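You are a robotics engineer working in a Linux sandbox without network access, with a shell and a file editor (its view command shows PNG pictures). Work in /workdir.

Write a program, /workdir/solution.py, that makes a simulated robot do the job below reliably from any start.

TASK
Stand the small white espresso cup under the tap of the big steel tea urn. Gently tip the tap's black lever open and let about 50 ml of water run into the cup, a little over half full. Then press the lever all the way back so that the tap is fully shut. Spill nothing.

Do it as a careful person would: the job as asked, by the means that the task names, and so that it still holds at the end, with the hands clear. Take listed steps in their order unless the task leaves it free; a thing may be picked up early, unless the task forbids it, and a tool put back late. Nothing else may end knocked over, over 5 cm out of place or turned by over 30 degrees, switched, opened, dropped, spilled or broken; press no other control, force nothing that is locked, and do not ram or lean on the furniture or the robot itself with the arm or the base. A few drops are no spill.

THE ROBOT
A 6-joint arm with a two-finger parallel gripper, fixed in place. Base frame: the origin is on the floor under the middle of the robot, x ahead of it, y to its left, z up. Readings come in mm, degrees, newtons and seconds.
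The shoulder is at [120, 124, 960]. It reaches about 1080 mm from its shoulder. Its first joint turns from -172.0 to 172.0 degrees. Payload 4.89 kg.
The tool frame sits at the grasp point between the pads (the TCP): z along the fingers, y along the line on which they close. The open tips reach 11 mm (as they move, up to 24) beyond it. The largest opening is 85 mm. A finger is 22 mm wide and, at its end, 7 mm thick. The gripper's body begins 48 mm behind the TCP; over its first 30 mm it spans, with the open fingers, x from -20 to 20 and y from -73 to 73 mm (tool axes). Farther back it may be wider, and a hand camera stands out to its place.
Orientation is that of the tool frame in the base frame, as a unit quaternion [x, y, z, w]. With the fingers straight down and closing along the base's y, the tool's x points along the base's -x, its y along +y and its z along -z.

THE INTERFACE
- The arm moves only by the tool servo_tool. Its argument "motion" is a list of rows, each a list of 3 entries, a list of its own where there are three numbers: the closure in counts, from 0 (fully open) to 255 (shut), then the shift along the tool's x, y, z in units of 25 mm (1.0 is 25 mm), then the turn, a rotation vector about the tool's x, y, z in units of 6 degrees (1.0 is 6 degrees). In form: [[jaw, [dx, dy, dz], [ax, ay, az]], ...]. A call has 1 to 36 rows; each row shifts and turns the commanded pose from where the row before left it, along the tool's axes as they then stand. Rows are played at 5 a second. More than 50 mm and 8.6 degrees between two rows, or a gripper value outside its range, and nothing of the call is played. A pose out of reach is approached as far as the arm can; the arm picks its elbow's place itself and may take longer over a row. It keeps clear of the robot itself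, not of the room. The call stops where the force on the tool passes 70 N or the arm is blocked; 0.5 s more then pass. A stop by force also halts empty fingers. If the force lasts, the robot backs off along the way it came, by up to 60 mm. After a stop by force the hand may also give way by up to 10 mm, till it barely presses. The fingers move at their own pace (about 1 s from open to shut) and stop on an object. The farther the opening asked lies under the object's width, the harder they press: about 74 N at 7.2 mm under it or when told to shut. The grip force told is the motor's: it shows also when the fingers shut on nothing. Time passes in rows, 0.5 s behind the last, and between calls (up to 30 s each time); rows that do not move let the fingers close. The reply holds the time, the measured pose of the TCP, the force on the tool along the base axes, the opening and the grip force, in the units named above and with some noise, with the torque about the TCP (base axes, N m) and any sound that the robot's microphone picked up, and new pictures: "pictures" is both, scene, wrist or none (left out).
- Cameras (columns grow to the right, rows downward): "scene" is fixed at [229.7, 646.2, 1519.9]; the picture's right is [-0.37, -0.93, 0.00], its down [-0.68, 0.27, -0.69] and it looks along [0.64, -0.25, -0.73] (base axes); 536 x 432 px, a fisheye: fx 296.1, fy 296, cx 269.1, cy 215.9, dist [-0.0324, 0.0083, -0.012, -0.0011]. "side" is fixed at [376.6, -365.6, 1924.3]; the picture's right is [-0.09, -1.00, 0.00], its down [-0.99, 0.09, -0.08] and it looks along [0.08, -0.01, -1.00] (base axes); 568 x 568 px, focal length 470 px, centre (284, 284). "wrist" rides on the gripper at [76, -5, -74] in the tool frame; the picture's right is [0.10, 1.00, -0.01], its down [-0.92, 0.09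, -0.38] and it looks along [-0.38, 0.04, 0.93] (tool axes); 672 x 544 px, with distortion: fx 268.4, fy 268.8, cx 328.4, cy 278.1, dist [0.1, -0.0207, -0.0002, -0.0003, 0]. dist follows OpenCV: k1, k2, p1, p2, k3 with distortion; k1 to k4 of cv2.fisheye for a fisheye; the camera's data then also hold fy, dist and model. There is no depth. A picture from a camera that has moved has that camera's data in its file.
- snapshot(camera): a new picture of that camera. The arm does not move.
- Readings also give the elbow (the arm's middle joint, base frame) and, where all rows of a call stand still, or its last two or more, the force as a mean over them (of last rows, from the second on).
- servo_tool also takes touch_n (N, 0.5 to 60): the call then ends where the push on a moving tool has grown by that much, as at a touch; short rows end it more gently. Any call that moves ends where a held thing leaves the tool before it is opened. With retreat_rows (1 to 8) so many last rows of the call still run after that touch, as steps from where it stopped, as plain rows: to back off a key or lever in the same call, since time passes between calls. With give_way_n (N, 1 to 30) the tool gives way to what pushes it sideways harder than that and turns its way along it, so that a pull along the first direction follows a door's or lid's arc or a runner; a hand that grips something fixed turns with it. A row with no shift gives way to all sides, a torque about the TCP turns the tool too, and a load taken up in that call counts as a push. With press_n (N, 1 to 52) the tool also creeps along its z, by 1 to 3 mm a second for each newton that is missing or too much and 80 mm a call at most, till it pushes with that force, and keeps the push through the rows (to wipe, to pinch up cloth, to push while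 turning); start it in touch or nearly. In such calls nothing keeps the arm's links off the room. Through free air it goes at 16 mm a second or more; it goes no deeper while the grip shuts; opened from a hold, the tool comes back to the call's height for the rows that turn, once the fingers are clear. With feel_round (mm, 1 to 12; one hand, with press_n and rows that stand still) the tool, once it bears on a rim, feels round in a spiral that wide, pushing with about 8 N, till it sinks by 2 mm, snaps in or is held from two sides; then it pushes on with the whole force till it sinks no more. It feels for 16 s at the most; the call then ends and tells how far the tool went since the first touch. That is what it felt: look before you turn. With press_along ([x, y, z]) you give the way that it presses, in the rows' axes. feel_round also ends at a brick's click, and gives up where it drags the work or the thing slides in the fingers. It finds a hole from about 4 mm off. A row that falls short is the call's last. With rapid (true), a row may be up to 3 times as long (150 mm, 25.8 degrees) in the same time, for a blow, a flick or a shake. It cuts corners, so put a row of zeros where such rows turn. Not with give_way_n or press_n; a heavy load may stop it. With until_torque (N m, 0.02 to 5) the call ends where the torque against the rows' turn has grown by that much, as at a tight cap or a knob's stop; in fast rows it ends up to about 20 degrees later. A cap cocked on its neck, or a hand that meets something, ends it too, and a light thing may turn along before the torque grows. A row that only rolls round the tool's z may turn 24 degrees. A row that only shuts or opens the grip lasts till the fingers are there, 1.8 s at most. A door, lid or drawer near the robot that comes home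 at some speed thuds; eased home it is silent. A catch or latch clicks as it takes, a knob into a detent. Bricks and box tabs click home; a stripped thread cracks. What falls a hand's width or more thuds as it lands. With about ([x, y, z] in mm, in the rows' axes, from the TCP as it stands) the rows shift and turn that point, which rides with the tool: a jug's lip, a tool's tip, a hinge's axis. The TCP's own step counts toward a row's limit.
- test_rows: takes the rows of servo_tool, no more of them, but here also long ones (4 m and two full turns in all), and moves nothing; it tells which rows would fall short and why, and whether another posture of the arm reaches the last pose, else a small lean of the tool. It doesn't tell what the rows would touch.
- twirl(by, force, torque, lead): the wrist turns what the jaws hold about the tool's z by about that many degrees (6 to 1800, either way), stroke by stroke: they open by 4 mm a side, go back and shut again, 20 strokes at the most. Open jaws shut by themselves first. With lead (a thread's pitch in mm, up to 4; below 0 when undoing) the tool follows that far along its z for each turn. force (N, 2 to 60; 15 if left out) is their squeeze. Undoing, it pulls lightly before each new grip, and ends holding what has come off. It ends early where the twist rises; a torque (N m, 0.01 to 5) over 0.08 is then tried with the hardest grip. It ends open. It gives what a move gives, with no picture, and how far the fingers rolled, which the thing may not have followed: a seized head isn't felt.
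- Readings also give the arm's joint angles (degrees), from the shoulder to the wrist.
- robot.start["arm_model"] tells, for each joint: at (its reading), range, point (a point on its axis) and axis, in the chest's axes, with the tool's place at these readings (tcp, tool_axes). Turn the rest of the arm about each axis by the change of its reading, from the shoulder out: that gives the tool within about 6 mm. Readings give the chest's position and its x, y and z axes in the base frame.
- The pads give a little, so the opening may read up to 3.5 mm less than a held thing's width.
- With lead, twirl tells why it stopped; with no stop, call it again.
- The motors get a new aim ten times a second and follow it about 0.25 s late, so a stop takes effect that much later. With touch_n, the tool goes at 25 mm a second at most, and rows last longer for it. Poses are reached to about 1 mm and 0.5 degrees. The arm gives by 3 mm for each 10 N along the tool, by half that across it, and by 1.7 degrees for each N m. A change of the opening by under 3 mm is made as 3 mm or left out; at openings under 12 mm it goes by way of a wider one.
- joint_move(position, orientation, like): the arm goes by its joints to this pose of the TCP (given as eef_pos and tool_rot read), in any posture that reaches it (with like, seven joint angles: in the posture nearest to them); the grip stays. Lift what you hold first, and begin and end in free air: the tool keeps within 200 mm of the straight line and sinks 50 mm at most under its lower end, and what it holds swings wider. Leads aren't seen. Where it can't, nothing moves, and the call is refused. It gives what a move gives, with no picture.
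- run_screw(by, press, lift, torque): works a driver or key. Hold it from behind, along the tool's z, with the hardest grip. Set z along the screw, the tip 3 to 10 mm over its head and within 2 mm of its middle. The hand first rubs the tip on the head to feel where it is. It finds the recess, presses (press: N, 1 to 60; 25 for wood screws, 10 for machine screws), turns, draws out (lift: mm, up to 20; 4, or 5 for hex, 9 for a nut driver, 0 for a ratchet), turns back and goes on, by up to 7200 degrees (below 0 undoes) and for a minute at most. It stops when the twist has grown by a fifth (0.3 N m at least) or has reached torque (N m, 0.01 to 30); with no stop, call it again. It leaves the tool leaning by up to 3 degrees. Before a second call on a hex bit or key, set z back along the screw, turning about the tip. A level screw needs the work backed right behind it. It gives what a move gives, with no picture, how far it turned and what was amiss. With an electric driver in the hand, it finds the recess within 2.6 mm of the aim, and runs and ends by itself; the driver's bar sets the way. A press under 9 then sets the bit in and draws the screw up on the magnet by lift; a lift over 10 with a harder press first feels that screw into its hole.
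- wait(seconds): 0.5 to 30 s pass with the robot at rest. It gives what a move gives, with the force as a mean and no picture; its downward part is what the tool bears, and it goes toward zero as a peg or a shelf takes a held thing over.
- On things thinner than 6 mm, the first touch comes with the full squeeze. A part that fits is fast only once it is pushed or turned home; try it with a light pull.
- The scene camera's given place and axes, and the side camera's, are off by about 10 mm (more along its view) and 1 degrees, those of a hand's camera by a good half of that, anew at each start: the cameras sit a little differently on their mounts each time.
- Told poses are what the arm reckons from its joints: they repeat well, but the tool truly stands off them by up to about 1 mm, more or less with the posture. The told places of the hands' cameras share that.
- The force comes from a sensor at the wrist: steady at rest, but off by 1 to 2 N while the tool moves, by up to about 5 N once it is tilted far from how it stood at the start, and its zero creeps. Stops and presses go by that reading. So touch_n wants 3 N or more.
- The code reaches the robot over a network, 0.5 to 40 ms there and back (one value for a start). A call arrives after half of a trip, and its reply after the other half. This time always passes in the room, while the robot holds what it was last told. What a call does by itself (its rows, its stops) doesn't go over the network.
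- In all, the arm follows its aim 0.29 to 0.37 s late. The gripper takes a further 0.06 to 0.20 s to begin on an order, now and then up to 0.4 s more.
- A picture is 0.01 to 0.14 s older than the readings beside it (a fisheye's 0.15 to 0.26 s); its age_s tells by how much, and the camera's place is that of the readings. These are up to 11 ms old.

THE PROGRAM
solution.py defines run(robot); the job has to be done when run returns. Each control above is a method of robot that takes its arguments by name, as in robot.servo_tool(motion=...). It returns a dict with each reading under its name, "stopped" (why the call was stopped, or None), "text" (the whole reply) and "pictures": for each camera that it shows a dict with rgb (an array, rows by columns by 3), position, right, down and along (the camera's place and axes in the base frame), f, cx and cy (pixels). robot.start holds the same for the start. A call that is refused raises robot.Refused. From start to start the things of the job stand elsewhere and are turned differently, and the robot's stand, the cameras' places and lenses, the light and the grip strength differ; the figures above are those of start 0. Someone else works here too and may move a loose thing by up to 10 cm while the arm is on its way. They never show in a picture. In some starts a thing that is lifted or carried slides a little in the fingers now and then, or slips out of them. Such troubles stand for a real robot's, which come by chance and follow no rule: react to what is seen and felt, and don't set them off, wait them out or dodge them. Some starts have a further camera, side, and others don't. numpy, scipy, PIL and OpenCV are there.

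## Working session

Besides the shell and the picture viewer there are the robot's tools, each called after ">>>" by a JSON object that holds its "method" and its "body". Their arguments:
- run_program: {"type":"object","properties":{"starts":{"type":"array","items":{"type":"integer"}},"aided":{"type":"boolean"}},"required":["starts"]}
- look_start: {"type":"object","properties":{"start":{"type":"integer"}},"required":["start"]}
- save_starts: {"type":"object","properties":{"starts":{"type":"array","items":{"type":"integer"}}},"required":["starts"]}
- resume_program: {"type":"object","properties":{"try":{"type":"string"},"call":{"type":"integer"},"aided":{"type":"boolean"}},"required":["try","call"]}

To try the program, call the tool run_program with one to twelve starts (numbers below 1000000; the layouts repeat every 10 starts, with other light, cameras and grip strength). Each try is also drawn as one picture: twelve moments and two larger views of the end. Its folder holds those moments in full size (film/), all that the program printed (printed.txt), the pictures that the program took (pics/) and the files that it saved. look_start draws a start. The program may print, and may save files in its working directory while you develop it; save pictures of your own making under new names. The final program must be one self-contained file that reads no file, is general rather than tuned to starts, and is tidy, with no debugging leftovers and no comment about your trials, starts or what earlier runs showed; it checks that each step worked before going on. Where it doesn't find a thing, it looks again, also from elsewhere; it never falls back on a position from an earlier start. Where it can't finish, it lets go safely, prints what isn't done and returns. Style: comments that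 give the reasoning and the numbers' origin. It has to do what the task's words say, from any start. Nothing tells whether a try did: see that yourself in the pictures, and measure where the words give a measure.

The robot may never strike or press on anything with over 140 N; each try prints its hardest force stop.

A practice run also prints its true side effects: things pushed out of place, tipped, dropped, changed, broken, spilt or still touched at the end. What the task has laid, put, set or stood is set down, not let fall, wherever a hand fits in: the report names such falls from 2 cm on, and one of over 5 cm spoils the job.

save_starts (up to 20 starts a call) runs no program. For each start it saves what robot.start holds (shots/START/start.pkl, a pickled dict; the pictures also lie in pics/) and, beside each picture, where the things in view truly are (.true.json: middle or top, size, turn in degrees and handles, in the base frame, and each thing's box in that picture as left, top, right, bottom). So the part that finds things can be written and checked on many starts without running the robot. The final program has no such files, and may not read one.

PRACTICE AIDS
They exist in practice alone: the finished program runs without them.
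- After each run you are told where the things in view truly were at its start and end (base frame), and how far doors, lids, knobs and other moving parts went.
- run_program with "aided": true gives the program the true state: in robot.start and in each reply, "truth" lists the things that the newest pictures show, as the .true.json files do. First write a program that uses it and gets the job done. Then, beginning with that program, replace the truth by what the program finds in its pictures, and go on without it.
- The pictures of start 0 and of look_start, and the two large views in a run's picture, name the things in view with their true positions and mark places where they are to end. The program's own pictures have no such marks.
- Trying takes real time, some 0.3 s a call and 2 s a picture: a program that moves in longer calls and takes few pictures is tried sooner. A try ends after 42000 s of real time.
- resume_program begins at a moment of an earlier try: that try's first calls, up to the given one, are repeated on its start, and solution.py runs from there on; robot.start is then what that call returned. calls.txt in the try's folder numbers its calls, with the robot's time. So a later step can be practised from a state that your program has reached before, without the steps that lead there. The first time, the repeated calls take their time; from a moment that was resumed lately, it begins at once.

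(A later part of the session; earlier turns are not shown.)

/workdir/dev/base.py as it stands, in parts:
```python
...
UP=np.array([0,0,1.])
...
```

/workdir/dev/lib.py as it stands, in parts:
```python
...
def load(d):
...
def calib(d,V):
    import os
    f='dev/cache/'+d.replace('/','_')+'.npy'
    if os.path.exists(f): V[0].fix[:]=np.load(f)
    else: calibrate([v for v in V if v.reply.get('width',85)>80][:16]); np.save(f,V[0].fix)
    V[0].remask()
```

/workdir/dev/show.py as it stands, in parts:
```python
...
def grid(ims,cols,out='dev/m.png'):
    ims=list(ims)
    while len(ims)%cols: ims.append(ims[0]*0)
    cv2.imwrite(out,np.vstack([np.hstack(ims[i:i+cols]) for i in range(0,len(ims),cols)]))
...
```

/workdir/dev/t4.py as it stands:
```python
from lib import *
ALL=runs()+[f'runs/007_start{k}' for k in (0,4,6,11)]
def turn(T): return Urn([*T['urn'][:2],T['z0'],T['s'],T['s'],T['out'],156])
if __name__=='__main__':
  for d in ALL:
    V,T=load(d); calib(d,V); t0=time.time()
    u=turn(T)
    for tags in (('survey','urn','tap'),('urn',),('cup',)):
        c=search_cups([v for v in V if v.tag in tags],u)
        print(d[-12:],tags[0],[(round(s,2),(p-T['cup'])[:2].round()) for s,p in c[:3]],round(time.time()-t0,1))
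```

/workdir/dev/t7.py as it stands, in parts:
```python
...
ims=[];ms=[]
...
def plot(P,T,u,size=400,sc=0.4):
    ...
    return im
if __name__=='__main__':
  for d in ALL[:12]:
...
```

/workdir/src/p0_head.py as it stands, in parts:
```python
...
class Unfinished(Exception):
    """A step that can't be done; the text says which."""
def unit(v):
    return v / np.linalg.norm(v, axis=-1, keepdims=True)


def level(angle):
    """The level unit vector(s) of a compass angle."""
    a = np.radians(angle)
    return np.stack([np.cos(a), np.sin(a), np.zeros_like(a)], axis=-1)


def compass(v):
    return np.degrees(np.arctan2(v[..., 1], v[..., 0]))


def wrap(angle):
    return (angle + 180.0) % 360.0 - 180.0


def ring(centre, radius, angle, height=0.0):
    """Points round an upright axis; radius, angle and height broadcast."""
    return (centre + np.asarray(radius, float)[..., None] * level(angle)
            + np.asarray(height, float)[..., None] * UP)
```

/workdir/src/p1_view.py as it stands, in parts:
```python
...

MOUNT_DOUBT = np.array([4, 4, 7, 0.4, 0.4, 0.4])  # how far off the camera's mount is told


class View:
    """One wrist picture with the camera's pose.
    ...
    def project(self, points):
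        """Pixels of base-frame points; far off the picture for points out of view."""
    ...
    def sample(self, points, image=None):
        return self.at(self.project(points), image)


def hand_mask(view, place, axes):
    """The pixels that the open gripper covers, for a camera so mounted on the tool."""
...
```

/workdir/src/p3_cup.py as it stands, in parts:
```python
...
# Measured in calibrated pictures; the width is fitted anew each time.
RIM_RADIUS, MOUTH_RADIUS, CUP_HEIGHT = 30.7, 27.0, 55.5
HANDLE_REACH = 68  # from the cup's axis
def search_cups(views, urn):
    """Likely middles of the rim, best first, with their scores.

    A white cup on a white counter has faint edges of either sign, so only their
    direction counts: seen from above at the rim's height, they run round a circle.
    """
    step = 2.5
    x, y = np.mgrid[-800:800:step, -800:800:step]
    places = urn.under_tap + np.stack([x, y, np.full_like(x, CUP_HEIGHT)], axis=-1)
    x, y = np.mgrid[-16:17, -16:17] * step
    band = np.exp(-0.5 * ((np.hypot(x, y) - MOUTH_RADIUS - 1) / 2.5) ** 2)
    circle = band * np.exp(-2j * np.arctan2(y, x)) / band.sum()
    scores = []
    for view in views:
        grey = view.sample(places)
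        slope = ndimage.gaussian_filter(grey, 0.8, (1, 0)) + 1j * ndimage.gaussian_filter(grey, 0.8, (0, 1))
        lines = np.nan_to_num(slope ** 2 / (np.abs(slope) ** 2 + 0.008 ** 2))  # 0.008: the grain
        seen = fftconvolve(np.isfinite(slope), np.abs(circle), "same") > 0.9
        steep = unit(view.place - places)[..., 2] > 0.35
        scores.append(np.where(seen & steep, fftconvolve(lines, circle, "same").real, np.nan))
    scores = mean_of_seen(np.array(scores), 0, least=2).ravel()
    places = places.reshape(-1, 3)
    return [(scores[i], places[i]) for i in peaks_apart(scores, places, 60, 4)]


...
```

View /workdir/dev/m.png

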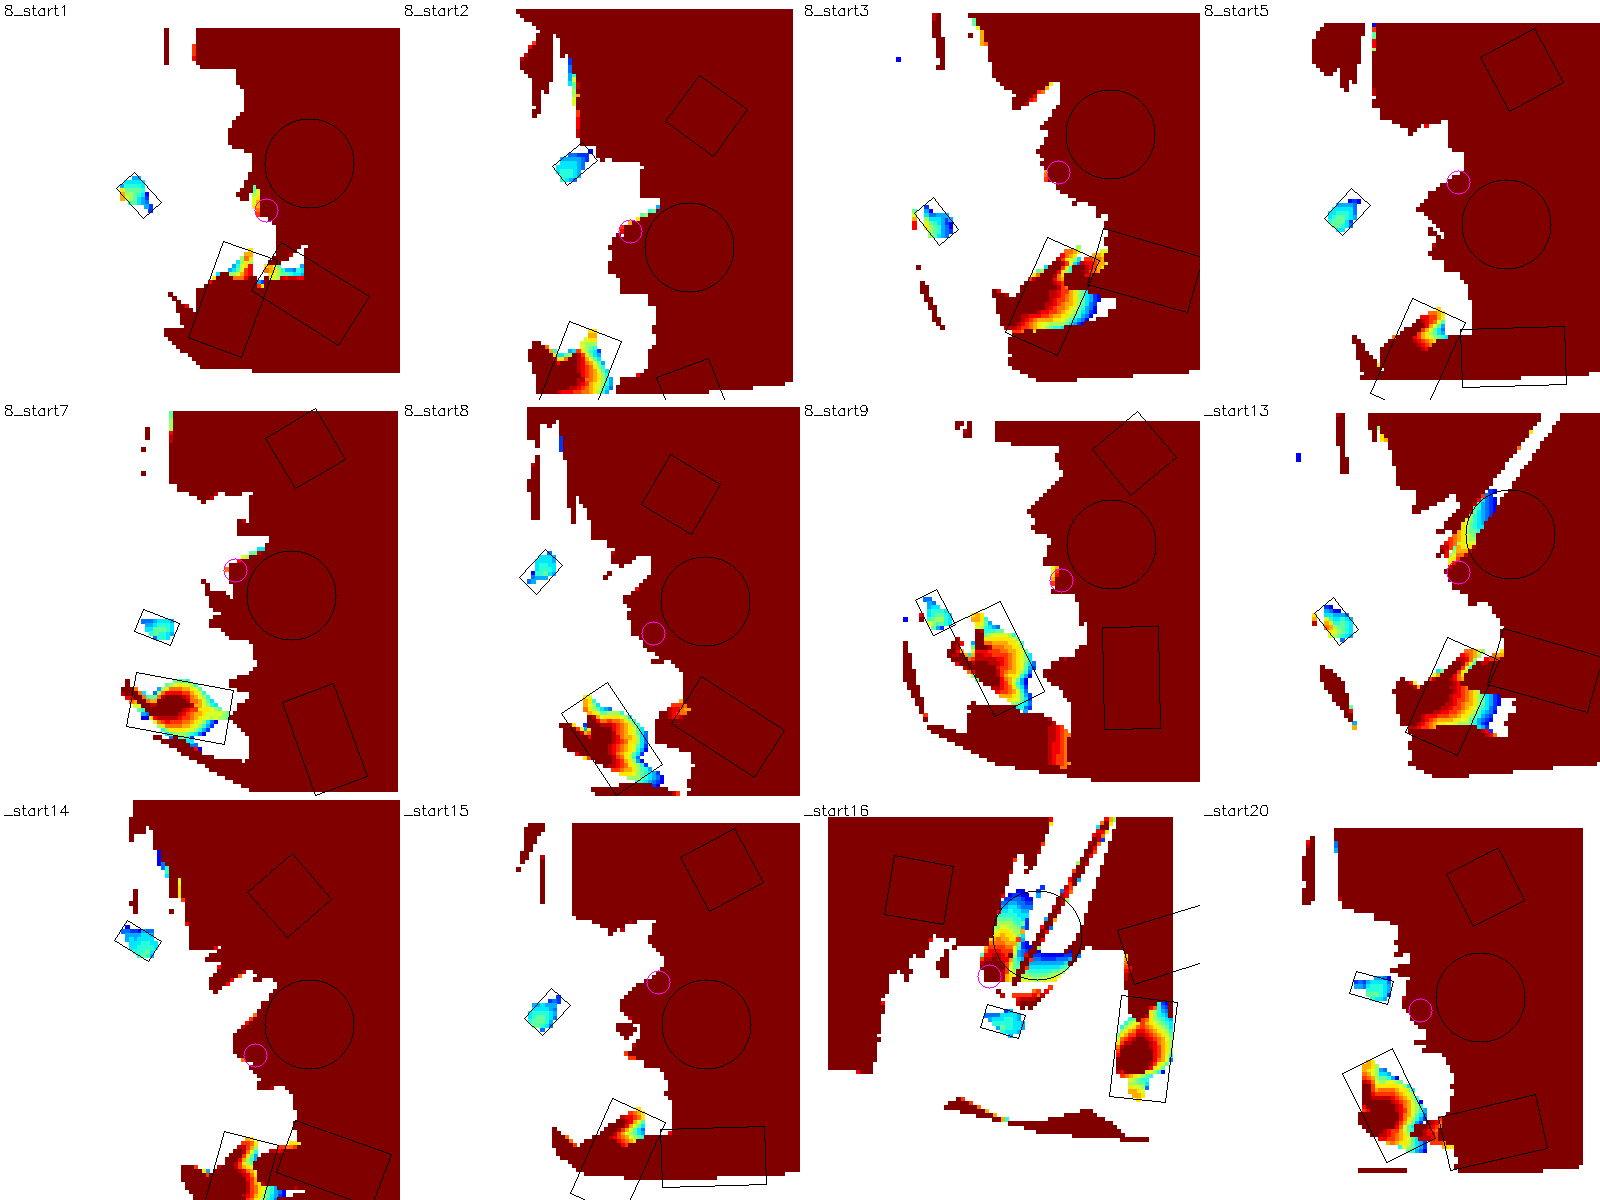

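View /workdir/dev/m2.png

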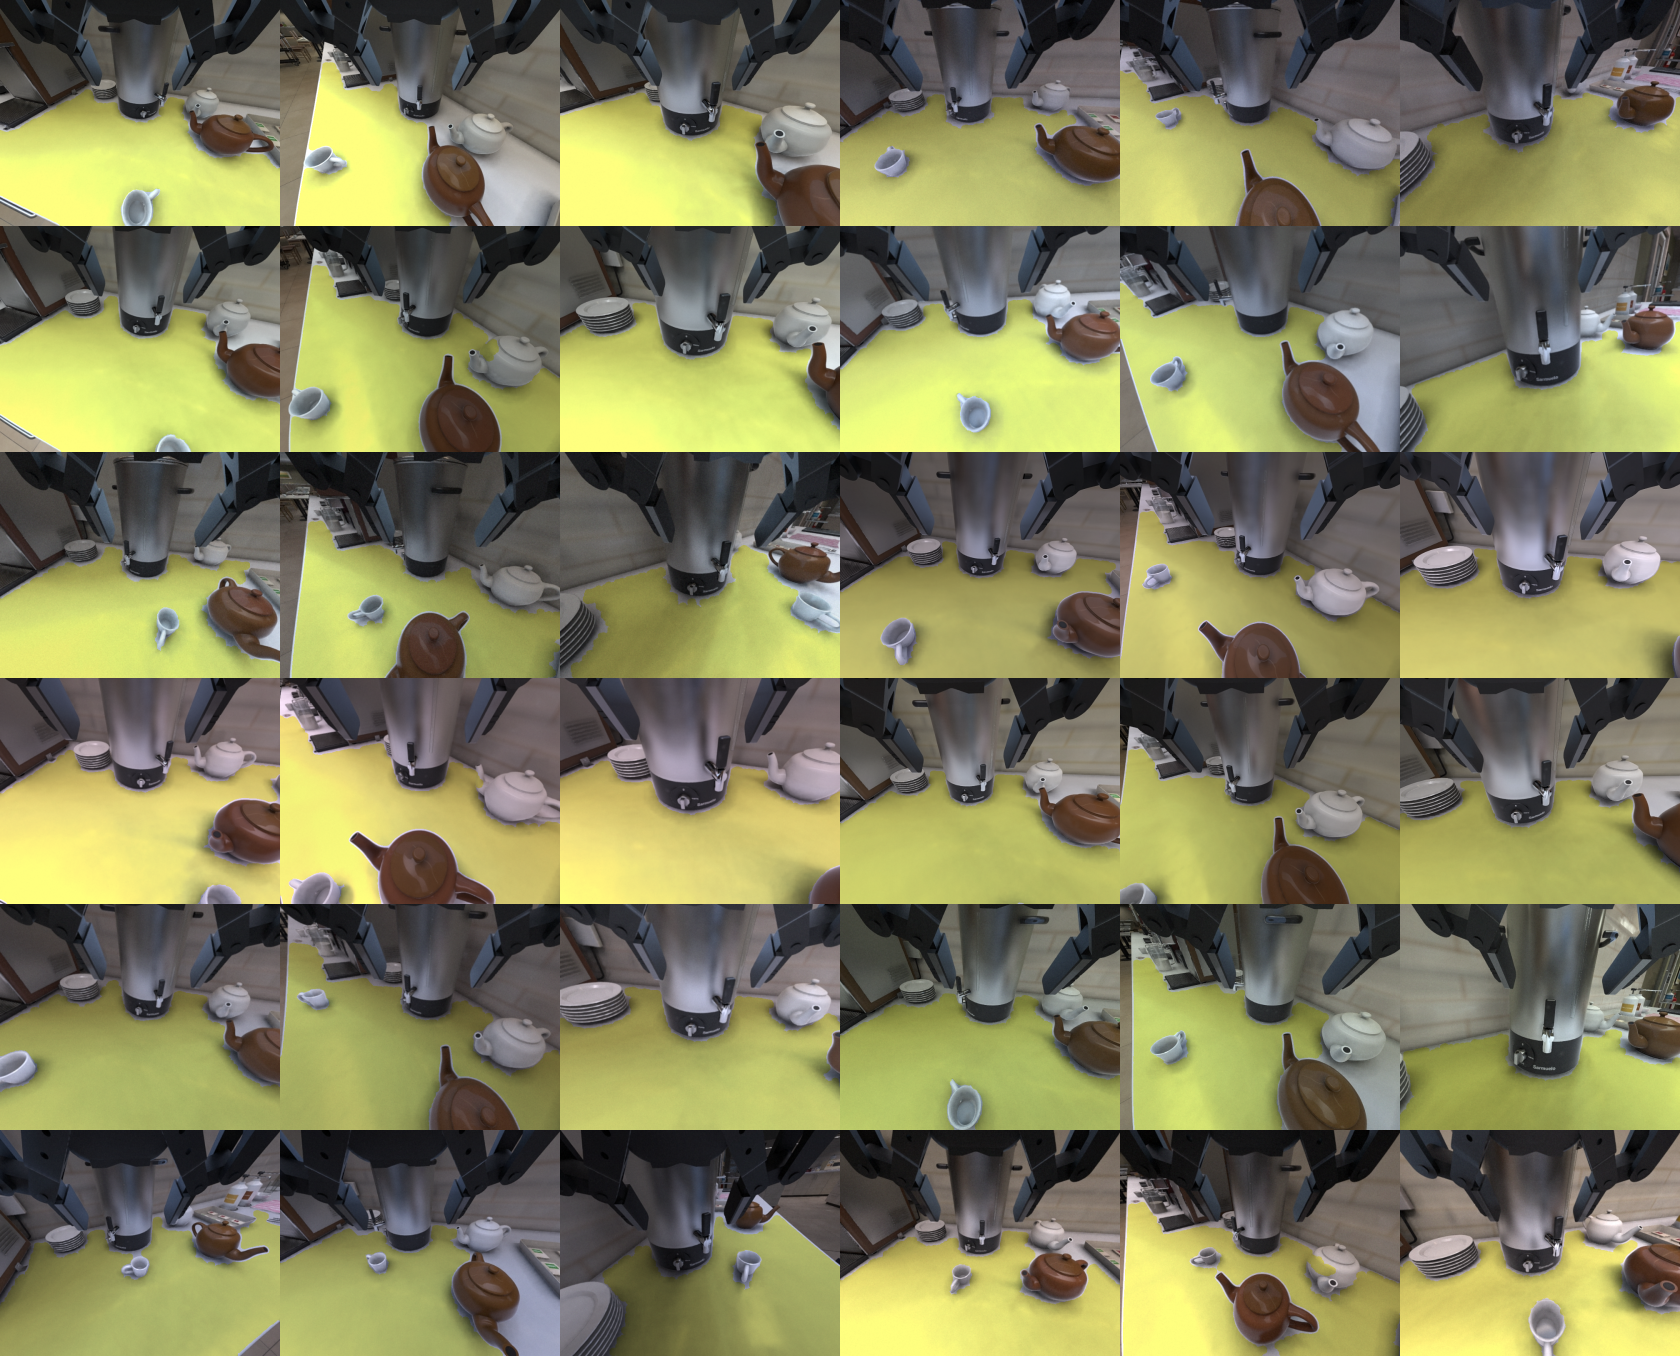

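```bash
cd /workdir
timeout 100 python - <<'EOF'
import pickle,glob,numpy as np
for f in sorted(glob.glob('shots/*/start.pkl'),key=lambda f:int(f.split('/')[1])):
    s=pickle.load(open(f,'rb')); p=s['eef_pos']
    print(f.split('/')[1],round(np.degrees(np.arctan2(p[1],p[0]-60))),round(np.hypot(p[1],p[0]-60)),round(p[2]),np.round(s['tool_rot'],2).tolist(),end=' | ')
print(); print({k:v for k,v in s.items() if k not in('pictures','text','truth')})
EOF
cut -c1-330 runs/006_start10/printed.txt | grep -a '^turn' | sed 's/\[{.*lever/ lever/' | cut -c1-230
```

```text
0 -7 415 1274 [0.0, 1.0, 0.0, 0.0] | 1 -95 475 1216 [0.0, 1.0, -0.0, 0.0] | 2 -58 436 1277 [0.0, 1.0, 0.0, 0.0] | 3 -80 471 1229 [0.0, 1.0, 0.0, 0.0] | 4 -49 437 1270 [-0.0, 1.0, 0.0, 0.0] | 5 -100 568 1229 [-0.0, 1.0, 0.0, 0.0] | 6 -25 333 1303 [0.0, 1.0, 0.0, 0.0] | 7 -78 458 1239 [0.0, 1.0, 0.0, 0.0] | 8 -43 443 1295 [-0.0, 1.0, 0.0, 0.0] | 9 -93 546 1262 [0.0, 1.0, 0.0, 0.0] | 10 -51 434 1294 [0.0, 1.0, 0.0, 0.0] | 11 -43 431 1286 [0.0, 1.0, 0.0, 0.0] | 12 -97 478 1209 [0.0, 1.0, 0.0, 0.0] | 13 -32 336 1311 [0.0, 1.0, 0.0, 0.0] | 14 -85 500 1251 [-0.0, 1.0, 0.0, 0.0] | 15 -25 449 1251 [0.0, 1.0, 0.0, 0.0] | 16 -9 329 1318 [0.0, 1.0, 0.0, 0.0] | 17 -66 486 1187 [0.0, 1.0, 0.0, 0.0] | 18 -23 332 1290 [0.0, 1.0, -0.0, 0.0] | 19 -78 459 1232 [0.0, 1.0, 0.0, 0.0] | 100 -17 330 1302 [0.0, 1.0, -0.0, 0.0] | 101 -75 492 1216 [0.0, 1.0, 0.0, 0.0] | 102 -13 330 1293 [-0.0, 1.0, -0.0, 0.0] | 103 -65 445 1266 [0.0, 1.0, 0.0, 0.0] | 104 -13 416 1281 [-0.0, 1.0, 0.0, 0.0] | 105 -75 455 1229 [0.0, 1.0, -0.0, 0.0] | 106 -7 435 1276 [0.0, 1.0, 0.0, 0.0] | 107 -95 496 1187 [-0.0, 1.0, 0.0, -0.0] | 108 2 400 1249 [-0.0, 1.0, -0.0, 0.0] | 109 -30 410 1279 [0.0, 1.0, 0.0, 0.0] | 54320 -36 338 1301 [0.0, 1.0, 0.0, 0.0] | 54321 18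 476 1229 [0.0, 1.0, 0.0, -0.0] | 54322 -90 486 1180 [0.0, 1.0, -0.0, -0.0] | 54323 -55 351 1354 [0.0, 1.0, 0.0, 0.0] | 54324 -9 376 1249 [-0.0, 1.0, 0.0, 0.0] | 54325 -61 356 1280 [-0.0, 1.0, 0.0, 0.0] | 54326 17 417 1274 [0.0, 1.0, 0.0, 0.0] | 54327 -28 334 1294 [0.0, 1.0, 0.0, 0.0] | 54328 -83 463 1189 [0.0, 1.0, 0.0, 0.0] | 54329 -69 450 1256 [0.0, 1.0, 0.0, 0.0] | 
{'stopped': None, 't': 0.0, 'eef_pos': [221.0, -419.7, 1255.9], 'tool_rot': [0.0, 1.0, 0.0, 0.0], 'ft_force': [0.0, 0.0, 0.0], 'torque': [0.0, 0.0, 0.0], 'width': 85.1, 'gripper_force': 0.0, 'joint angles': [-86.4, -6.2, 0.0, 79.0, 72.9, 90.0, -86.3], 'elbow': [63.9, 46.0, 1383.2], 'chest position': [0.0, 0.0, 960.1], 'chest axes': [[1.0, 0.0002, 0.0], [-0.0002, 1.0, 0.0], [0.0, 0.0, 1.0]], 'arm_model': {'at': [-86.35, -6.16, 0.0, 79.03, 72.91, 90.03, -86.35], 'range': [[-170.0, 170.0], [-95.0, 112.0], [0.0, 0.0], [2.0, 164.0], [-66.0, 273.0], [-170.0, 170.0], [-175.0, 175.0]], 'point': [[60.0, 0.0, 0.0], [197.7, 8.8, 0.0], [197.7, 8.8, 0.0], [64.1, 45.9, 422.5], [87.9, -327.9, 538.0], [214.7, -319.8, 538.0], [221.0, -419.7, 438.0]], 'axis': [[0.0, 0.0, 1.0], [0.998, 0.0637, 0.0], [0.0, 0.0, 0.0], [0.998, 0.0637, 0.0], [-0.998, -0.0637, 0.0], [-0.0637, 0.998, -0.0007], [-0.0004, -0.0007, -1.0]], 'slides': [False, False, False, False, False, False, False], 'tcp': [220.9, -419.8, 296.0], 'tool_axes': [[-1.0, 0.0001, 0.0004], [0.0001, 1.0, -0.0007], [-0.0004, -0.0007, -1.0]]}}
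turn 2 35.8 [488.6, -657.3, 1078.6] [-4.5, -0.8, 0.1] [0.07, -0.14, -0.1]  lever', 'centre': [491.0, -665.0, 1053.0], 'pivot': [491.0, -666.0, 1028.0], 'now': 2.1}] ['chest axes: [[1.0, 0.0, 0.0001], [0.0, 1.0, 0.0], [-0.000
turn 2 36.6 [488.2, -655.5, 1078.2] [-4.1, -1.7, 0.3] [0.08, 0.22, -0.25]  lever', 'centre': [491.0, -664.0, 1053.0], 'pivot': [491.0, -666.0, 1028.0], 'now': 4.1}] ['chest axes: [[1.0, 0.0, 0.0001], [0.0, 1.0, 0.0], [-0.000
turn 2 37.4 [488.0, -653.7, 1078.0] [-4.6, -1.3, 0.5] [0.35, 0.09, -0.05]  lever', 'centre': [490.0, -663.0, 1053.0], 'pivot': [491.0, -666.0, 1028.0], 'now': 6.1}] ['chest axes: [[1.0, 0.0, 0.0001], [0.0, 1.0, 0.0], [-0.000
turn 2 38.2 [487.6, -652.4, 1077.7] [-4.6, -1.4, 0.0] [0.16, -0.21, 0.13]  lever', 'centre': [490.0, -663.0, 1052.0], 'pivot': [491.0, -666.0, 1028.0], 'now': 7.7}] ['chest axes: [[1.0, 0.0, 0.0001], [0.0, 1.0, 0.0], [-0.000
turn 2 39.0 [487.0, -650.6, 1077.1] [-4.0, -2.6, 0.3] [-0.04, 0.04, 0.22]  lever', 'centre': [490.0, -662.0, 1052.0], 'pivot': [491.0, -666.0, 1028.0], 'now': 9.8}] ['chest axes: [[1.0, 0.0, 0.0001], [0.0, 1.0, 0.0], [-0.000
turn 2 39.8 [486.9, -648.7, 1076.4] [-4.2, -1.2, 2.0] [0.13, 0.2, -0.38]  lever', 'centre': [490.0, -661.0, 1052.0], 'pivot': [491.0, -666.0, 1028.0], 'now': 12.0}] ['chest axes: [[1.0, 0.0, 0.0001], [0.0, 1.0, 0.0], [-0.000
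turn 2 40.7 [486.4, -647.1, 1075.9] [-3.3, -2.3, 1.9] [0.11, 0.42, -0.21]  lever', 'centre': [490.0, -660.0, 1052.0], 'pivot': [491.0, -666.0, 1028.0], 'now': 13.9}] ['chest axes: [[1.0, 0.0, 0.0001], [0.0, 1.0, 0.0], [-0.00
turn 2 41.5 [486.3, -645.4, 1075.0] [-5.1, -1.4, 0.4] [0.1, -0.01, 0.05]  lever', 'centre': [490.0, -659.0, 1052.0], 'pivot': [491.0, -666.0, 1028.0], 'now': 15.8}] ['chest axes: [[1.0, 0.0, 0.0001], [0.0, 1.0, 0.0], [-0.000
turn 2 42.3 [485.9, -643.7, 1074.3] [-5.3, -3.4, 1.1] [0.17, 0.07, 0.04]  lever', 'centre': [490.0, -658.0, 1051.0], 'pivot': [491.0, -666.0, 1028.0], 'now': 18.1}] ['chest axes: [[1.0, 0.0, 0.0002], [0.0, 1.0, 0.0], [-0.000
turn -16 50.8 [489.4, -656.9, 1078.8] [-2.4, -1.1, 1.5] [0.0, -0.03, -0.14]  lever', 'centre': [492.0, -665.0, 1053.0], 'pivot': [492.0, -666.0, 1028.0], 'now': 2.3}] ['chest axes: [[1.0, 0.0, 0.0001], [0.0, 1.0, 0.0], [-0.0
turn -2 51.6 [489.7, -658.4, 1079.0] [-2.1, -0.1, 0.7] [0.13, -0.11, -0.05]  lever', 'centre': [492.0, -665.0, 1053.0], 'pivot': [492.0, -666.0, 1028.0], 'now': 0.6}] ['chest axes: [[1.0, 0.0, 0.0], [0.0, 1.0, 0.0], [0.0, 0.
turn -1 52.4 [489.7, -659.0, 1079.1] [-1.5, 2.0, -0.3] [-0.35, 0.02, -0.03]  lever', 'centre': [492.0, -666.0, 1053.0], 'pivot': [492.0, -666.0, 1028.0], 'now': -0.0}] ['chest axes: [[1.0, 0.0, 0.0], [0.0, 1.0, -0.0001], [0.
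turn -1 53.2 [489.8, -659.4, 1079.2] [-2.6, 3.8, 1.0] [0.24, 0.18, -0.04]  lever', 'centre': [492.0, -666.0, 1053.0], 'pivot': [492.0, -666.0, 1028.0], 'now': 0.0}] ['chest axes: [[1.0, 0.0, 0.0001], [0.0, 1.0, -0.0001], [-0
```

```bash
cd /workdir && cat > src/p4_room.py <<'EOF'


# ---------------------------------------------------------------- free space

THINGS_TOP = 160  # the teapots, the tallest loose things here, are 150 high


def bare_counter(view, seeds):
    """1 where the picture shows the plain counter: the edgeless patch that most seeds lie in."""
    detail = cv2.GaussianBlur(view.grey, (0, 0), 1.0) - cv2.GaussianBlur(view.grey, (0, 0), 2.2)
    plain = (cv2.GaussianBlur(np.abs(detail), (0, 0), 1.2) < GRAIN) & ~view.hand
    disc = cv2.getStructuringElement(cv2.MORPH_ELLIPSE, (13, 13))  # bridges gaps in faint edges
    _, patches = cv2.connectedComponents(cv2.erode(plain.astype(np.uint8), disc))
    pixels = view.project(seeds[np.isfinite(view.sample(seeds))]).astype(int)
    votes = np.bincount(patches[pixels[:, 1], pixels[:, 0]], minlength=2)[1:]
    patch = (patches == np.argmax(votes) + 1) & (votes.max() >= max(12, 0.4 * len(pixels)))
    return cv2.dilate(cv2.dilate(patch.astype(np.float32), disc), np.ones((5, 5)))


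def map_things(views, urn, cup):
    """Points that may lie in something else on the counter, and bare spots of the counter.

    A point is free if any view shows bare counter through it, if it lies before the
    counter's edge, or if nothing that stands on the counter could reach out to it.
    """
    foot, step = np.r_[cup.rim[:2], urn.counter], 10
    seeds = np.r_[np.linspace(foot, urn.under_tap, 30), ring(urn.foot, 180, urn.facing + np.arange(-60, 61, 4))]
    low, high = np.minimum(foot, urn.under_tap) - 450, np.maximum(foot, urn.under_tap) + 450
    x, y, z = np.mgrid[low[0]:high[0]:step, low[1]:high[1]:step, 0:THINGS_TOP + 1:step]
    points = np.stack([x, y, urn.counter + z], axis=-1)
    shown_bare = np.nansum([view.sample(points, bare_counter(view, seeds)) for view in views], axis=0)
    bare = shown_bare[..., 0] > 1.5
    # The counter and all that lies behind it, as the robot sees it.
    corners = np.r_[points[bare, 0, :2], 4 * points[bare, 0, :2], [foot[:2], urn.foot[:2]]]
    hull = cv2.convexHull(((corners - low[:2]) / step)[:, ::-1].round().astype(np.int32))
    filled = (shown_bare < 0.5) & (z > 15) & (cv2.fillConvexPoly(np.zeros(bare.shape, np.uint8), hull, 1) > 0)[..., None]
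    # The urn has a shape of its own, and the cup is no obstacle.
    for middle, radius in ((urn.foot, FOOT_RADIUS + 45), (urn.under_tap, 45), (foot, 50),
                           (ring(foot, 50, cup.handle), 32)):
        filled &= np.hypot(x - middle[0], y - middle[1]) > radius
    standing = filled[..., 2:6].all(axis=2)
    overhang = ndimage.distance_transform_edt(~standing)[..., None] * step
    filled &= overhang <= np.minimum(z, 70)  # as far as a teapot's spout
    # Specks that hang in the air are no part of a thing.
    filled = ndimage.binary_propagation(filled & (z == 20), np.ones((3, 3, 3)), filled)
    return points[filled], points[::5, ::5, 0][ndimage.binary_erosion(bare, iterations=4)[::5, ::5]]


def urn_surface(urn):
    """Points on the urn's body, lid, handles, tap and heat dial."""
    def drum(centre, radius, low, high):
        return ring(centre, radius * urn.wide, np.arange(0, 360, 360 / radius)[:, None],
                    np.linspace(low, high, (high - low) // 8 + 1) * urn.tall).reshape(-1, 3)

    def beside(radius, turn):
        return ring(urn.foot, radius * urn.wide, urn.facing + turn)

    return np.concatenate([drum(urn.foot, FOOT_RADIUS, 0, 250), drum(urn.foot, FOOT_RADIUS + 6, 250, URN_TOP),
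                           drum(urn.under_tap, 12, SPOUT_LOW, LEVER_TOP), drum(beside(116, -29), 18, 32, 68),
                           drum(beside(115, 90), 45, 300, 360), drum(beside(115, -90), 45, 300, 360)])


# The arm's build, from robot.start["arm_model"].
SHOULDER = np.array([60.0, 0.0, 960.0])  # where the axes of the first two joints cross
SIDE_STEP, UPPER_ARM, FOREARM, WRIST_SIDE, WRIST_LINK, HAND_LENGTH = 134, 425, 392, 127, 100, 242
OPEN = 85


def tool_axes(poses):
    """The tool's axes, as columns, with the camera (on its x) underneath."""
    ahead, pitch = level(poses[..., 3]), np.radians(poses[..., 4:])
    z = ahead * np.cos(pitch) - UP * np.sin(pitch)
    x = -ahead * np.sin(pitch) - UP * np.cos(pitch)
    return np.stack([x, np.cross(z, x), z], axis=-1)


def bearing(point):
    return compass(point[:3] - SHOULDER)


def pose_at(point, heading, pitch):
    """A pose; its heading counts from the arm's own, so that the wrist never turns the long way round."""
    return np.r_[point[:3], bearing(point) + wrap(heading - bearing(point)), pitch]


def shifted(pose, shift):
    return pose + np.r_[shift, 0, 0]


def backed(pose, distance):
    """The pose drawn back along the fingers."""
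    return shifted(pose, -distance * tool_axes(pose)[:, 2])


def between(way, step, turn):
    """Poses along a way, at most `step` and `turn` apart."""
    poses = [way[0]]
    for a, b in zip(way, way[1:]):
        count = math.ceil(max(np.linalg.norm((b - a)[:3]) / step, np.linalg.norm((b - a)[3:]) / turn, 1))
        poses.extend(np.linspace(a, b, count + 1)[1:])
    return np.array(poses)


def hand_balls(camera, width, handle):
    """Balls (x, y, z in the tool's frame, radius) that cover the hand, its camera and the wrist."""
    pad = width / 2 + 4
    fingers = [(x, side * y, z, r) for side in (-1, 1) for x, y, z, r in (
        (-6, pad, 7, 7), (6, pad, 7, 7), (-6, pad, -8, 7), (6, pad, -8, 7),
        (0, pad + 3, -26, 13), (0, pad + 8, -50, 21), (0, pad + 5, -74, 23))]
    return np.array(fingers + [(0, 0, -68, 24), (0, 0, -105, 40), (0, 0, -150, 42), (0, 0, -195, 44),
                               (0, 0, -HAND_LENGTH, 55), (-39, 0, -101, 22), (-39, 0, -116, 22),
                               (*(camera + [5, 0, -13]), 25), (50, 0, -105, 22)])


class Room:
    """What the arm has to keep clear of."""

    def __init__(self, urn, camera, things=None):
        self.counter, self.camera = urn.counter, camera
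        self.urn = cKDTree(urn_surface(urn))
        self.things = None if things is None else cKDTree(things)

    def margin(self, way, handle=None):
        """The least room to spare along a way; negative if it is too tight or out of reach.

        With `handle`, the hand holds the cup, whose handle is turned that far from the heading.
        """
        poses = between(way, 15, 5)
        tcp, axes = poses[:, None, :3], tool_axes(poses)
        balls = hand_balls(self.camera, OPEN if handle is None else 2 * RIM_RADIUS, handle)
        parts = [(tcp + np.einsum("nij,kj->nki", axes, balls[:, :3]), balls[:, 3])]
        # The wrist's housings hang as low as the teapots are high, so the arm counts too.
        wrist = poses[:, :3] - HAND_LENGTH * axes[..., 2] - SHOULDER
        swing = compass(wrist) - np.degrees(np.arcsin(SIDE_STEP / np.maximum(np.hypot(*wrist.T[:2]), SIDE_STEP)))
        left = level(swing + 90)
        second = wrist + WRIST_LINK * unit(np.cross(left, axes[..., 2]))
        first = second - WRIST_SIDE * left
        span = np.linalg.norm(first, axis=1, keepdims=True)
        bend = np.arccos(np.clip((FOREARM ** 2 + span ** 2 - UPPER_ARM ** 2) / (2 * FOREARM * span), -1, 1))
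        to_elbow = (np.cross(first, left) * np.sin(bend) - first * np.cos(bend)) / span
        links = [second, (first + second) / 2] + [first + k * 70 * to_elbow for k in range(5)]
        parts.append((SHOULDER + np.stack(links, axis=1), [55, 48, 55, 46, 46, 46, 46]))
        lowest = min((centres[..., 2] - radii).min() for centres, radii in parts) - self.counter
        if handle is not None:
            parts.append((ring(tcp, [0, 0, 42, 54], poses[:, 3:4] + handle, [-8, -28, -16, -16]), [32, 27, 15, 15]))
        centres, radii = np.concatenate([p[0] for p in parts], axis=1), np.concatenate([p[1] for p in parts])

        def gap(tree):
            return (tree.query(centres, distance_upper_bound=120)[0] - radii).min()

        # The urn is known to about 2 mm, the other things only to the step of their map.
        # Until they are mapped, the arm stays above them all.
        others = lowest - THINGS_TOP if self.things is None else min(gap(self.things) - 10, lowest)
        return min(gap(self.urn) - 3, others, UPPER_ARM + FOREARM - 8 - span.max())


GRIP_DEPTH = 7  # under the rim, where the tapered cup hangs upright in the pads
CARRY_HEIGHT = 12  # clears the counter, and the rim still passes well under the spout
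SET_OUT = 5  # the cup stands this far outward of the spout, to give the hand room


def carries(room, urn, cup, spots):
    """Ways to bring the cup under the tap, the roomiest first: (margin, grasp, way to the last pose)."""
    point = cup.rim - GRIP_DEPTH * UP
    goal = np.r_[(urn.under_tap + SET_OUT * urn.out)[:2], point[2] + CARRY_HEIGHT]
    ends = []
    # The fingers pass the handle if it points within 35 degrees back at the hand or within
    # 40 ahead. With a pitch over 48 the hand meets the tap, under 42 its camera the counter.
    for pitch, handle in itertools.product((42, 48), (180, 168, -168, 156, -156, 145, -145, 40, -40, 25, -25)):
        grasp = pose_at(point, cup.handle - handle, pitch)
        twist = abs(grasp[3] - bearing(point))
        if twist > 110:
            continue
        at_cup = room.margin([shifted(grasp, 80 * UP), grasp])
        for askew in range(-40, 41, 10):
            last = pose_at(goal, urn.facing + 180 + askew, pitch)
            down, entry = shifted(last, -CARRY_HEIGHT * UP), shifted(last, -50 * level(last[3]))
            margin = min(at_cup, room.margin([entry, last, down], handle), room.margin([down, backed(down, 70)]))
            cost = 0.04 * (abs(askew) + 180 - abs(handle)) + 0.03 * twist
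            ends.append((min(margin, 10) - cost, margin, cost, handle, grasp, entry, last))
    detour = np.linalg.norm(spots - point, axis=1) + np.linalg.norm(spots - goal, axis=1)
    spots = spots[np.argsort(detour)][:60]
    found = []
    for _, at_ends, cost, handle, grasp, entry, last in sorted(ends, key=lambda end: -end[0])[:12]:
        lifted, best = shifted(grasp, CARRY_HEIGHT * UP), (-np.inf, None)
        stops = [[]] + [[np.r_[spot[:2], entry[2], heading, entry[4]]]
                        for spot in spots for heading in np.linspace(grasp[3], entry[3], 3)]
        for stop in stops:
            way = [lifted, *stop, entry]
            best = max(best, (room.margin(way, handle), way + [last]), key=lambda option: option[0])
            if best[0] >= min(at_ends, 15):
                break
        margin = min(at_ends, best[0])
        found.append((min(margin, 10) - cost, margin, grasp, best[1]))
    return [plan[1:] for plan in sorted(found, key=lambda plan: -plan[0])]
EOF
python - <<'EOF'
s=open('/workdir/src/p1_view.py').read()
s=s.replace("  # how far off the camera's mount is told\n","  # how far off the camera's mount is told\nGRAIN = 0.008  # in log brightness: what the smoothed noise of a picture stays under\n")
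open('/workdir/src/p1_view.py','w').write(s)
s=open('/workdir/src/p3_cup.py').read()
s=s.replace("lines = np.nan_to_num(slope ** 2 / (np.abs(slope) ** 2 + 0.008 ** 2))  # 0.008: the grain\n        seen = fftconvolve(np.isfinite(slope), np.abs(circle), \"same\") > 0.9",
"seen = fftconvolve(np.isfinite(slope), np.abs(circle), \"same\") > 0.9\n        slope = np.nan_to_num(slope)\n        lines = slope ** 2 / (np.abs(slope) ** 2 + GRAIN ** 2)")
s=s.replace("30.7, 27.0, 55.5","30.7, 27.0, 54")
open('/workdir/src/p3_cup.py','w').write(s)
s=open('/workdir/dev/t7.py').read()
s=s[:s.index("if __name__")]+'''def cam(V):
    r=V[0].reply; R=Rotation.from_quat(r['tool_rot']).as_matrix(); return R.T@(V[0].place-r['eef_pos'])
def drawplan(im,T,u,pl,size=400,sc=0.4):
    c=(T['cup']+u.under_tap)/2; px=lambda p:(int(size/2-(p[1]-c[1])*sc),int(size/2-(p[0]-c[0])*sc))
    cv2.polylines(im,[np.array([px(p) for p in pl[2]])],False,(0,160,0),2)
    for p in pl[2]: cv2.line(im,px(p),px(p[:3]-180*level(p[3])),(200,0,200))
if __name__=='__main__':
  for d in ALL[:12]:
    V,T=load(d); calib(d,V); u=turn(T); t0=time.time()
    W=[v for v in V if v.tag!='near']; cup=SimpleNamespace(rim=T['cup']-1.5*UP,handle=T['handle'])
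    P,spots=map_things(W,u,cup); room=Room(u,cam(V),P); pl=carries(room,u,cup,spots)[0]
    print(d,len(P),len(spots),round(time.time()-t0,1),round(pl[0],1),'handle',wrap(cup.handle-pl[1][3]),'twist',round(pl[1][3]-bearing(pl[1])),'askew',round(wrap(pl[2][-1][3]-u.facing-180)),pl[1][4],len(pl[2]))
    im=plot(P,T,u); drawplan(im,T,u,pl); cv2.putText(im,d[-8:],(3,15),0,.5,(0,0,0)); ims.append(im)
  grid(ims,4)
'''
open('/workdir/dev/t7.py','w').write(s)
EOF
timeout 400 python -u dev/t7.py
```

```text
runs/008_start1 49897 104 0.6 -1.8 handle -180.0 twist 90 askew -40 42.0 3
runs/008_start2 58025 115 0.6 9.4 handle -40.0 twist 32 askew -20 42.0 3
runs/008_start3 45190 112 0.8 12.5 handle -180.0 twist -100 askew -20 42.0 3
runs/008_start5 55735 123 0.6 6.7 handle 40.0 twist -32 askew 30 42.0 3
runs/008_start7 52833 112 0.9 12.2 handle -180.0 twist -49 askew 0 42.0 3
runs/008_start8 61652 114 0.6 -1.8 handle -180.0 twist -11 askew -40 48.0 3
runs/008_start9 50545 108 2.9 -12.4 handle -180.0 twist -90 askew 40 48.0 4
runs/008_start13 43051 110 0.9 12.5 handle -180.0 twist -100 askew -20 42.0 3
runs/008_start14 69837 122 0.9 10.7 handle -180.0 twist -96 askew -20 42.0 3
runs/008_start15 56012 109 0.6 6.7 handle 40.0 twist -32 askew 30 42.0 3
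runs/008_start16 46864 98 0.8 13.0 handle -180.0 twist -108 askew 0 42.0 3
runs/008_start20 48610 106 0.5 5.7 handle -180.0 twist -56 askew -30 48.0 3
```

View /workdir/dev/m.png

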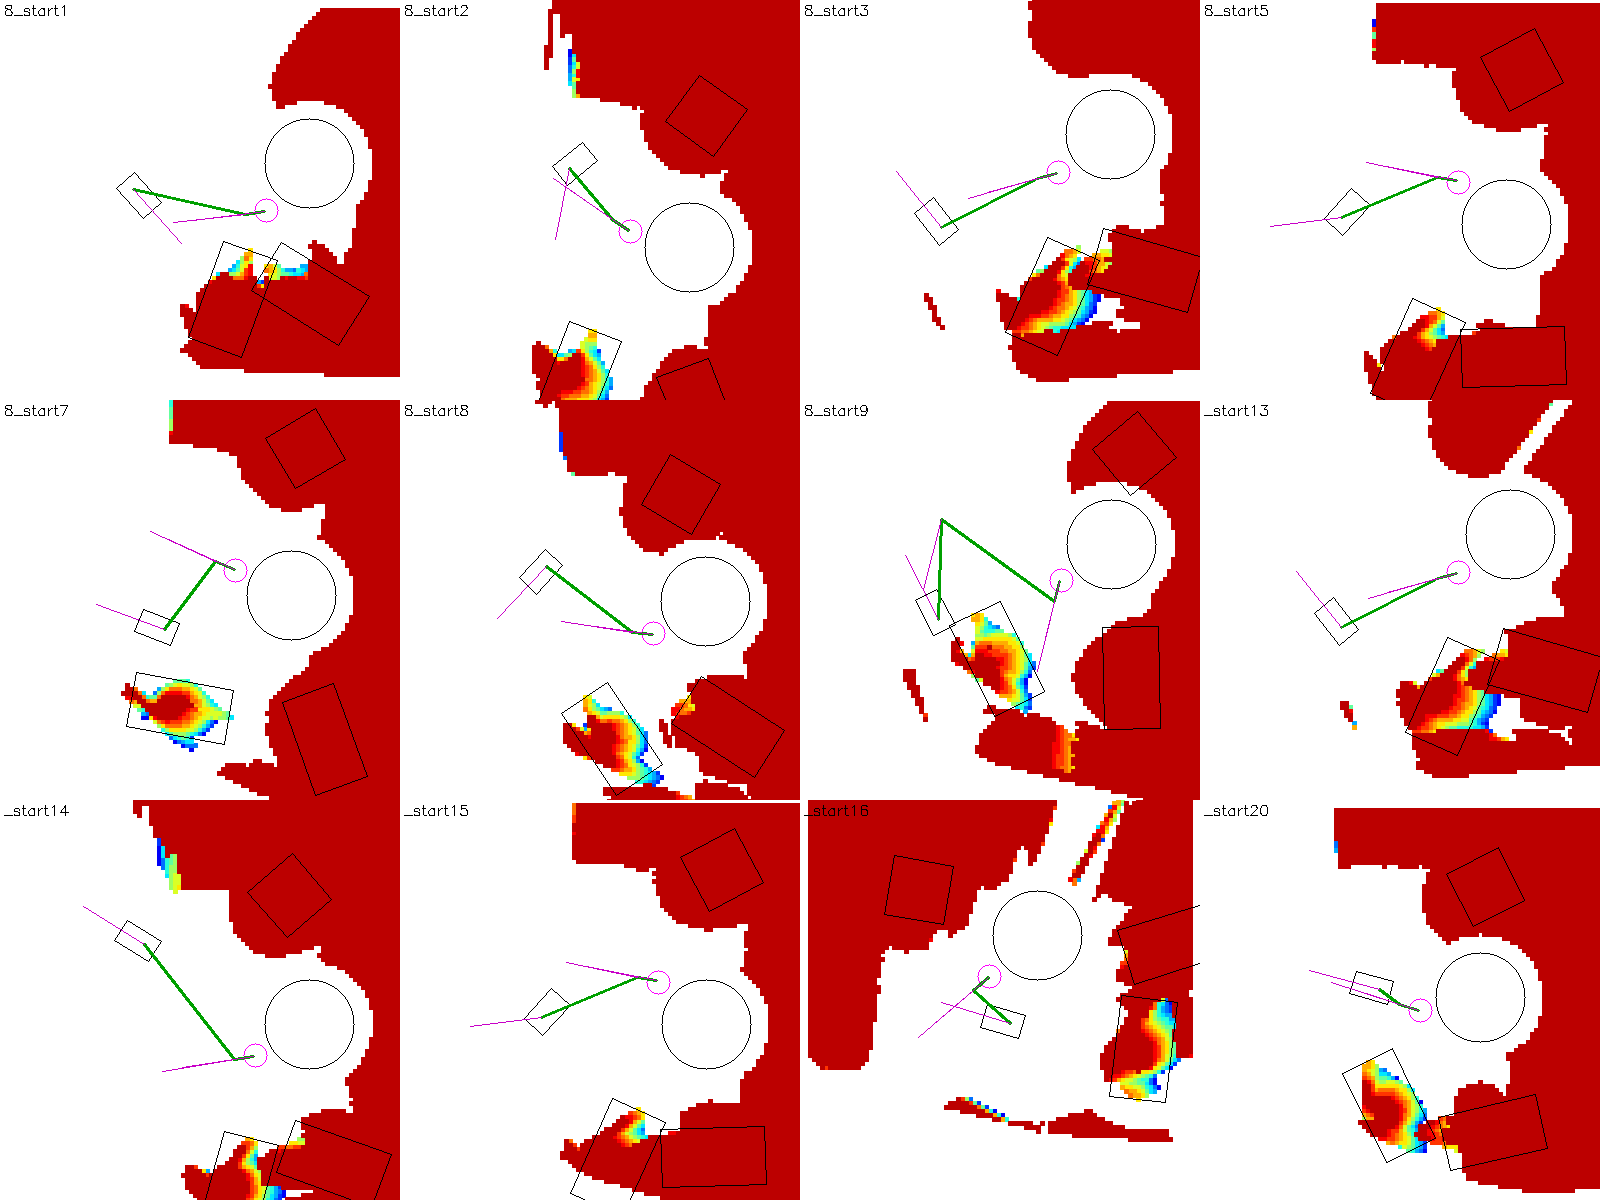

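```bash
cd /workdir && cat > src/p5_arm.py <<'EOF'


# ---------------------------------------------------------------- the arm

class Arm:
    """Moves by poses, and keeps the pictures that it takes with the hand open."""

    def __init__(self, robot):
        self.robot, self.reply, self.width = robot, robot.start, OPEN
        self.views, self.fix = [], np.zeros(6)
        self.first = View(self.picture(), self.fix)
        self.first_tool = (self.tcp, self.axes)
        self.mount_camera()

    @property
    def tcp(self):
        return np.array(self.reply["eef_pos"], float)

    @property
    def axes(self):
        return Rotation.from_quat(self.reply["tool_rot"]).as_matrix()

    @property
    def pose(self):
        heading, fingers = compass(self.axes[:, 1]) - 90, self.axes[:, 2]
        return pose_at(self.tcp, heading, math.degrees(math.atan2(-fingers[2], fingers @ level(heading))))

    def mount_camera(self):
        tcp, axes = self.first_tool
        self.camera = (self.first.place - tcp) @ axes
        self.first.hand[:] = hand_mask(self.first, self.camera, axes.T @ self.first.axes)

    def calibrate(self):
        calibrate(self.views[-16:])
        self.mount_camera()

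    def picture(self):
        return self.robot.snapshot(camera="wrist")["pictures"]["wrist"]

    def look(self):
        self.views.append(View(self.picture(), self.fix, self.first.hand))
        return self.views[-1]

    def camera_at(self, place, heading, pitch):
        """The pose that puts the camera at `place`."""
        return pose_at(place - tool_axes(np.r_[place, heading, pitch]) @ self.camera, heading, pitch)

    def row(self, shift=np.zeros(3), turn=np.zeros(3)):
        return [round(255 * (1 - self.width / OPEN)), (shift / 25).tolist(), (turn / 6).tolist()]

    def rows(self, poses):
        places, axes = [self.tcp, *poses[:, :3]], [self.axes, *tool_axes(poses)]
        return [self.row((q - p) @ a, Rotation.from_matrix(a.T @ b).as_rotvec(degrees=True))
                for p, q, a, b in zip(places, places[1:], axes, axes[1:])]

    def reaches(self, *way):
        poses = between([self.pose, *way], 30, 10)[1:]
        poses = poses[::-math.ceil(len(poses) / 36)][::-1]
        return "would fall short" not in self.robot.test_rows(motion=self.rows(poses))["text"]

    def move(self, *way, step=25, turn=6, **options):
        """Go through the poses by `step` and `turn` a row; False if something stopped the arm."""
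        rows = self.rows(between([self.pose, *way], step, turn)[1:]) + [self.row()]
        for first in range(0, len(rows), 36):
            self.reply = self.robot.servo_tool(motion=rows[first:first + 36], **options)
            if self.reply["stopped"]:
                return False
        return True

    def go(self, *way, **options):
        """A move that has to arrive."""
        if not self.move(*way, **options):
            raise Unfinished(f"the arm was stopped on its way ({self.reply['stopped']})")
        if np.linalg.norm(self.tcp - way[-1][:3]) > 5:
            raise Unfinished("the arm fell short of where it had to go")

    def grip(self, width):
        """Ask for an opening; gives the opening that the fingers reach."""
        rows = 2 + math.ceil(abs(width - self.reply["width"]) / 15)  # they make 17 mm a row
        self.width = width
        self.reply = self.robot.servo_tool(motion=[self.row()] * rows)
        return self.reply["width"]

    def force(self, seconds=1.0):
        """The mean force on the hand while it rests."""
        self.reply = self.robot.wait(seconds=seconds)
        return np.array(self.reply["ft_force"], float)
EOF
cat > dev/e5.py <<'EOF'

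def run(robot):
    np.set_printoptions(precision=1,suppress=True)
    a=Arm(robot); print(robot.test_rows(motion=[a.row()])); print(robot.test_rows(motion=[a.row(np.array([-2000.,0,0]))]))
    piv=np.array([490.5,-666,1028.]); out=102.1; z0=883; n=level(out)
    for r in (350,380,410,440):
        print(r,[[a.reaches(pose_at(SHOULDER+r*level(b)+(z-960)*UP,h,70)) for b,h in((-60,-75),(-45,-45),(-20,-25),(5,5))] for z in (1290,1330)])
    for p in (48,55,60,66):
        for h in (54,66):
            q=np.r_[piv[:2],z0+h]
            if p==48 and h==54: a.go(pose_at(q+130*n+200*UP,out+180,p)); a.go(pose_at(q+70*n+150*UP,out+180,p))
            a.go(pose_at(q+50*n,out+180,p),step=10,touch_n=8)
            ok=a.move(pose_at(q-20*n,out+180,p),step=1.5,touch_n=3)
            print(p,h,ok,a.reply['stopped'],round((a.tcp-q)@n,1),a.force(),a.reply['torque'],a.reply['t']); a.look()
            a.go(pose_at(q+50*n,out+180,p),step=10)
    print(a.reply['text'])
EOF
cat src/p*.py dev/e5.py > solution.py
```

```text
(no output)
```

```bash
cd /workdir && ls src && tail -20 solution.py | head -5 && timeout 60 python -c "import solution" && cat runs/005_start10/calls.txt | cut -c1-110 | sed -n 15,26p
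```

```text
p0_head.py
p1_view.py
p2_urn.py
p3_cup.py
p4_room.py
p5_arm.py
    def force(self, seconds=1.0):
        """The mean force on the hand while it rests."""
        self.reply = self.robot.wait(seconds=seconds)
        return np.array(self.reply["ft_force"], float)

15 18.8 s servo_tool
16 18.8 s snapshot
17 21.4 s servo_tool
18 22.6 s servo_tool
19 24.6 s servo_tool
20 24.6 s snapshot
21 26.0 s servo_tool
22 26.0 s snapshot
23 27.6 s servo_tool
24 27.6 s snapshot
25 29.4 s servo_tool
26 29.4 s snapshot
```

```bash
cd /workdir && sed -i 's/piv=np.array(\[490.5,-666,1028.\]); out=102.1; z0=883/piv=np.array([473,-683,1019.]); out=75.; z0=874/' dev/e5.py && cat src/p*.py dev/e5.py > solution.py
```

```text
(no output)
```

>>> {"method": "run_program", "body": {"starts": [102], "aided": true}}

```text
start 102: the program crashed; ended at 0 s after 3 calls; force stops 0; side effects: none; picture: runs/009_start102/film.png
truly, at the start (base frame, mm): espresso cup middle [642.0, -544.0, 901.0], turned -51.0 degrees
truly, at the end (base frame, mm): espresso cup middle [642.0, -544.0, 901.0], turned -51.0 degrees
{'stopped': None, 'text': 'every row is in reach', 'every row is in reach': '', 'truth': [{'name': 'espresso cup', 'centre': [642.0, -544.0, 901.0], 'size': [97.0, 59.0, 55.0], 'yaw': -51.0, 'tilt': 0, 'foot_top_z': [874.0, 929.0], 'handles': [[668.0, -577.0, 905.0]]}], 'pictures': {}}
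Traceback (most recent call last):
  File "solution.py", line 756, in run
    a=Arm(robot); print(robot.test_rows(motion=[a.row()])); print(robot.test_rows(motion=[a.row(np.array([-2000.,0,0]))]))
                                                                  ~~~~~~~~~~~~~~~^^^^^^^^^^^^^^^^^^^^^^^^^^^^^^^^^^^^^^^^
Refused: -80.0 is not a number from -60 to 60
```

```bash
cd /workdir && sed -i 's/print(robot.test_rows(motion=\[a.row()\])); print(robot.test_rows(motion=\[a.row(np.array(\[-2000.,0,0\]))\]))/print(robot.test_rows(motion=[a.row(np.array([-1000.,0,0]))])["text"])/' dev/e5.py && cat src/p*.py dev/e5.py > solution.py && grep -n test_rows dev/e5.py
```

```text
4:    a=Arm(robot); print(robot.test_rows(motion=[a.row(np.array([-1000.,0,0]))])["text"])
```

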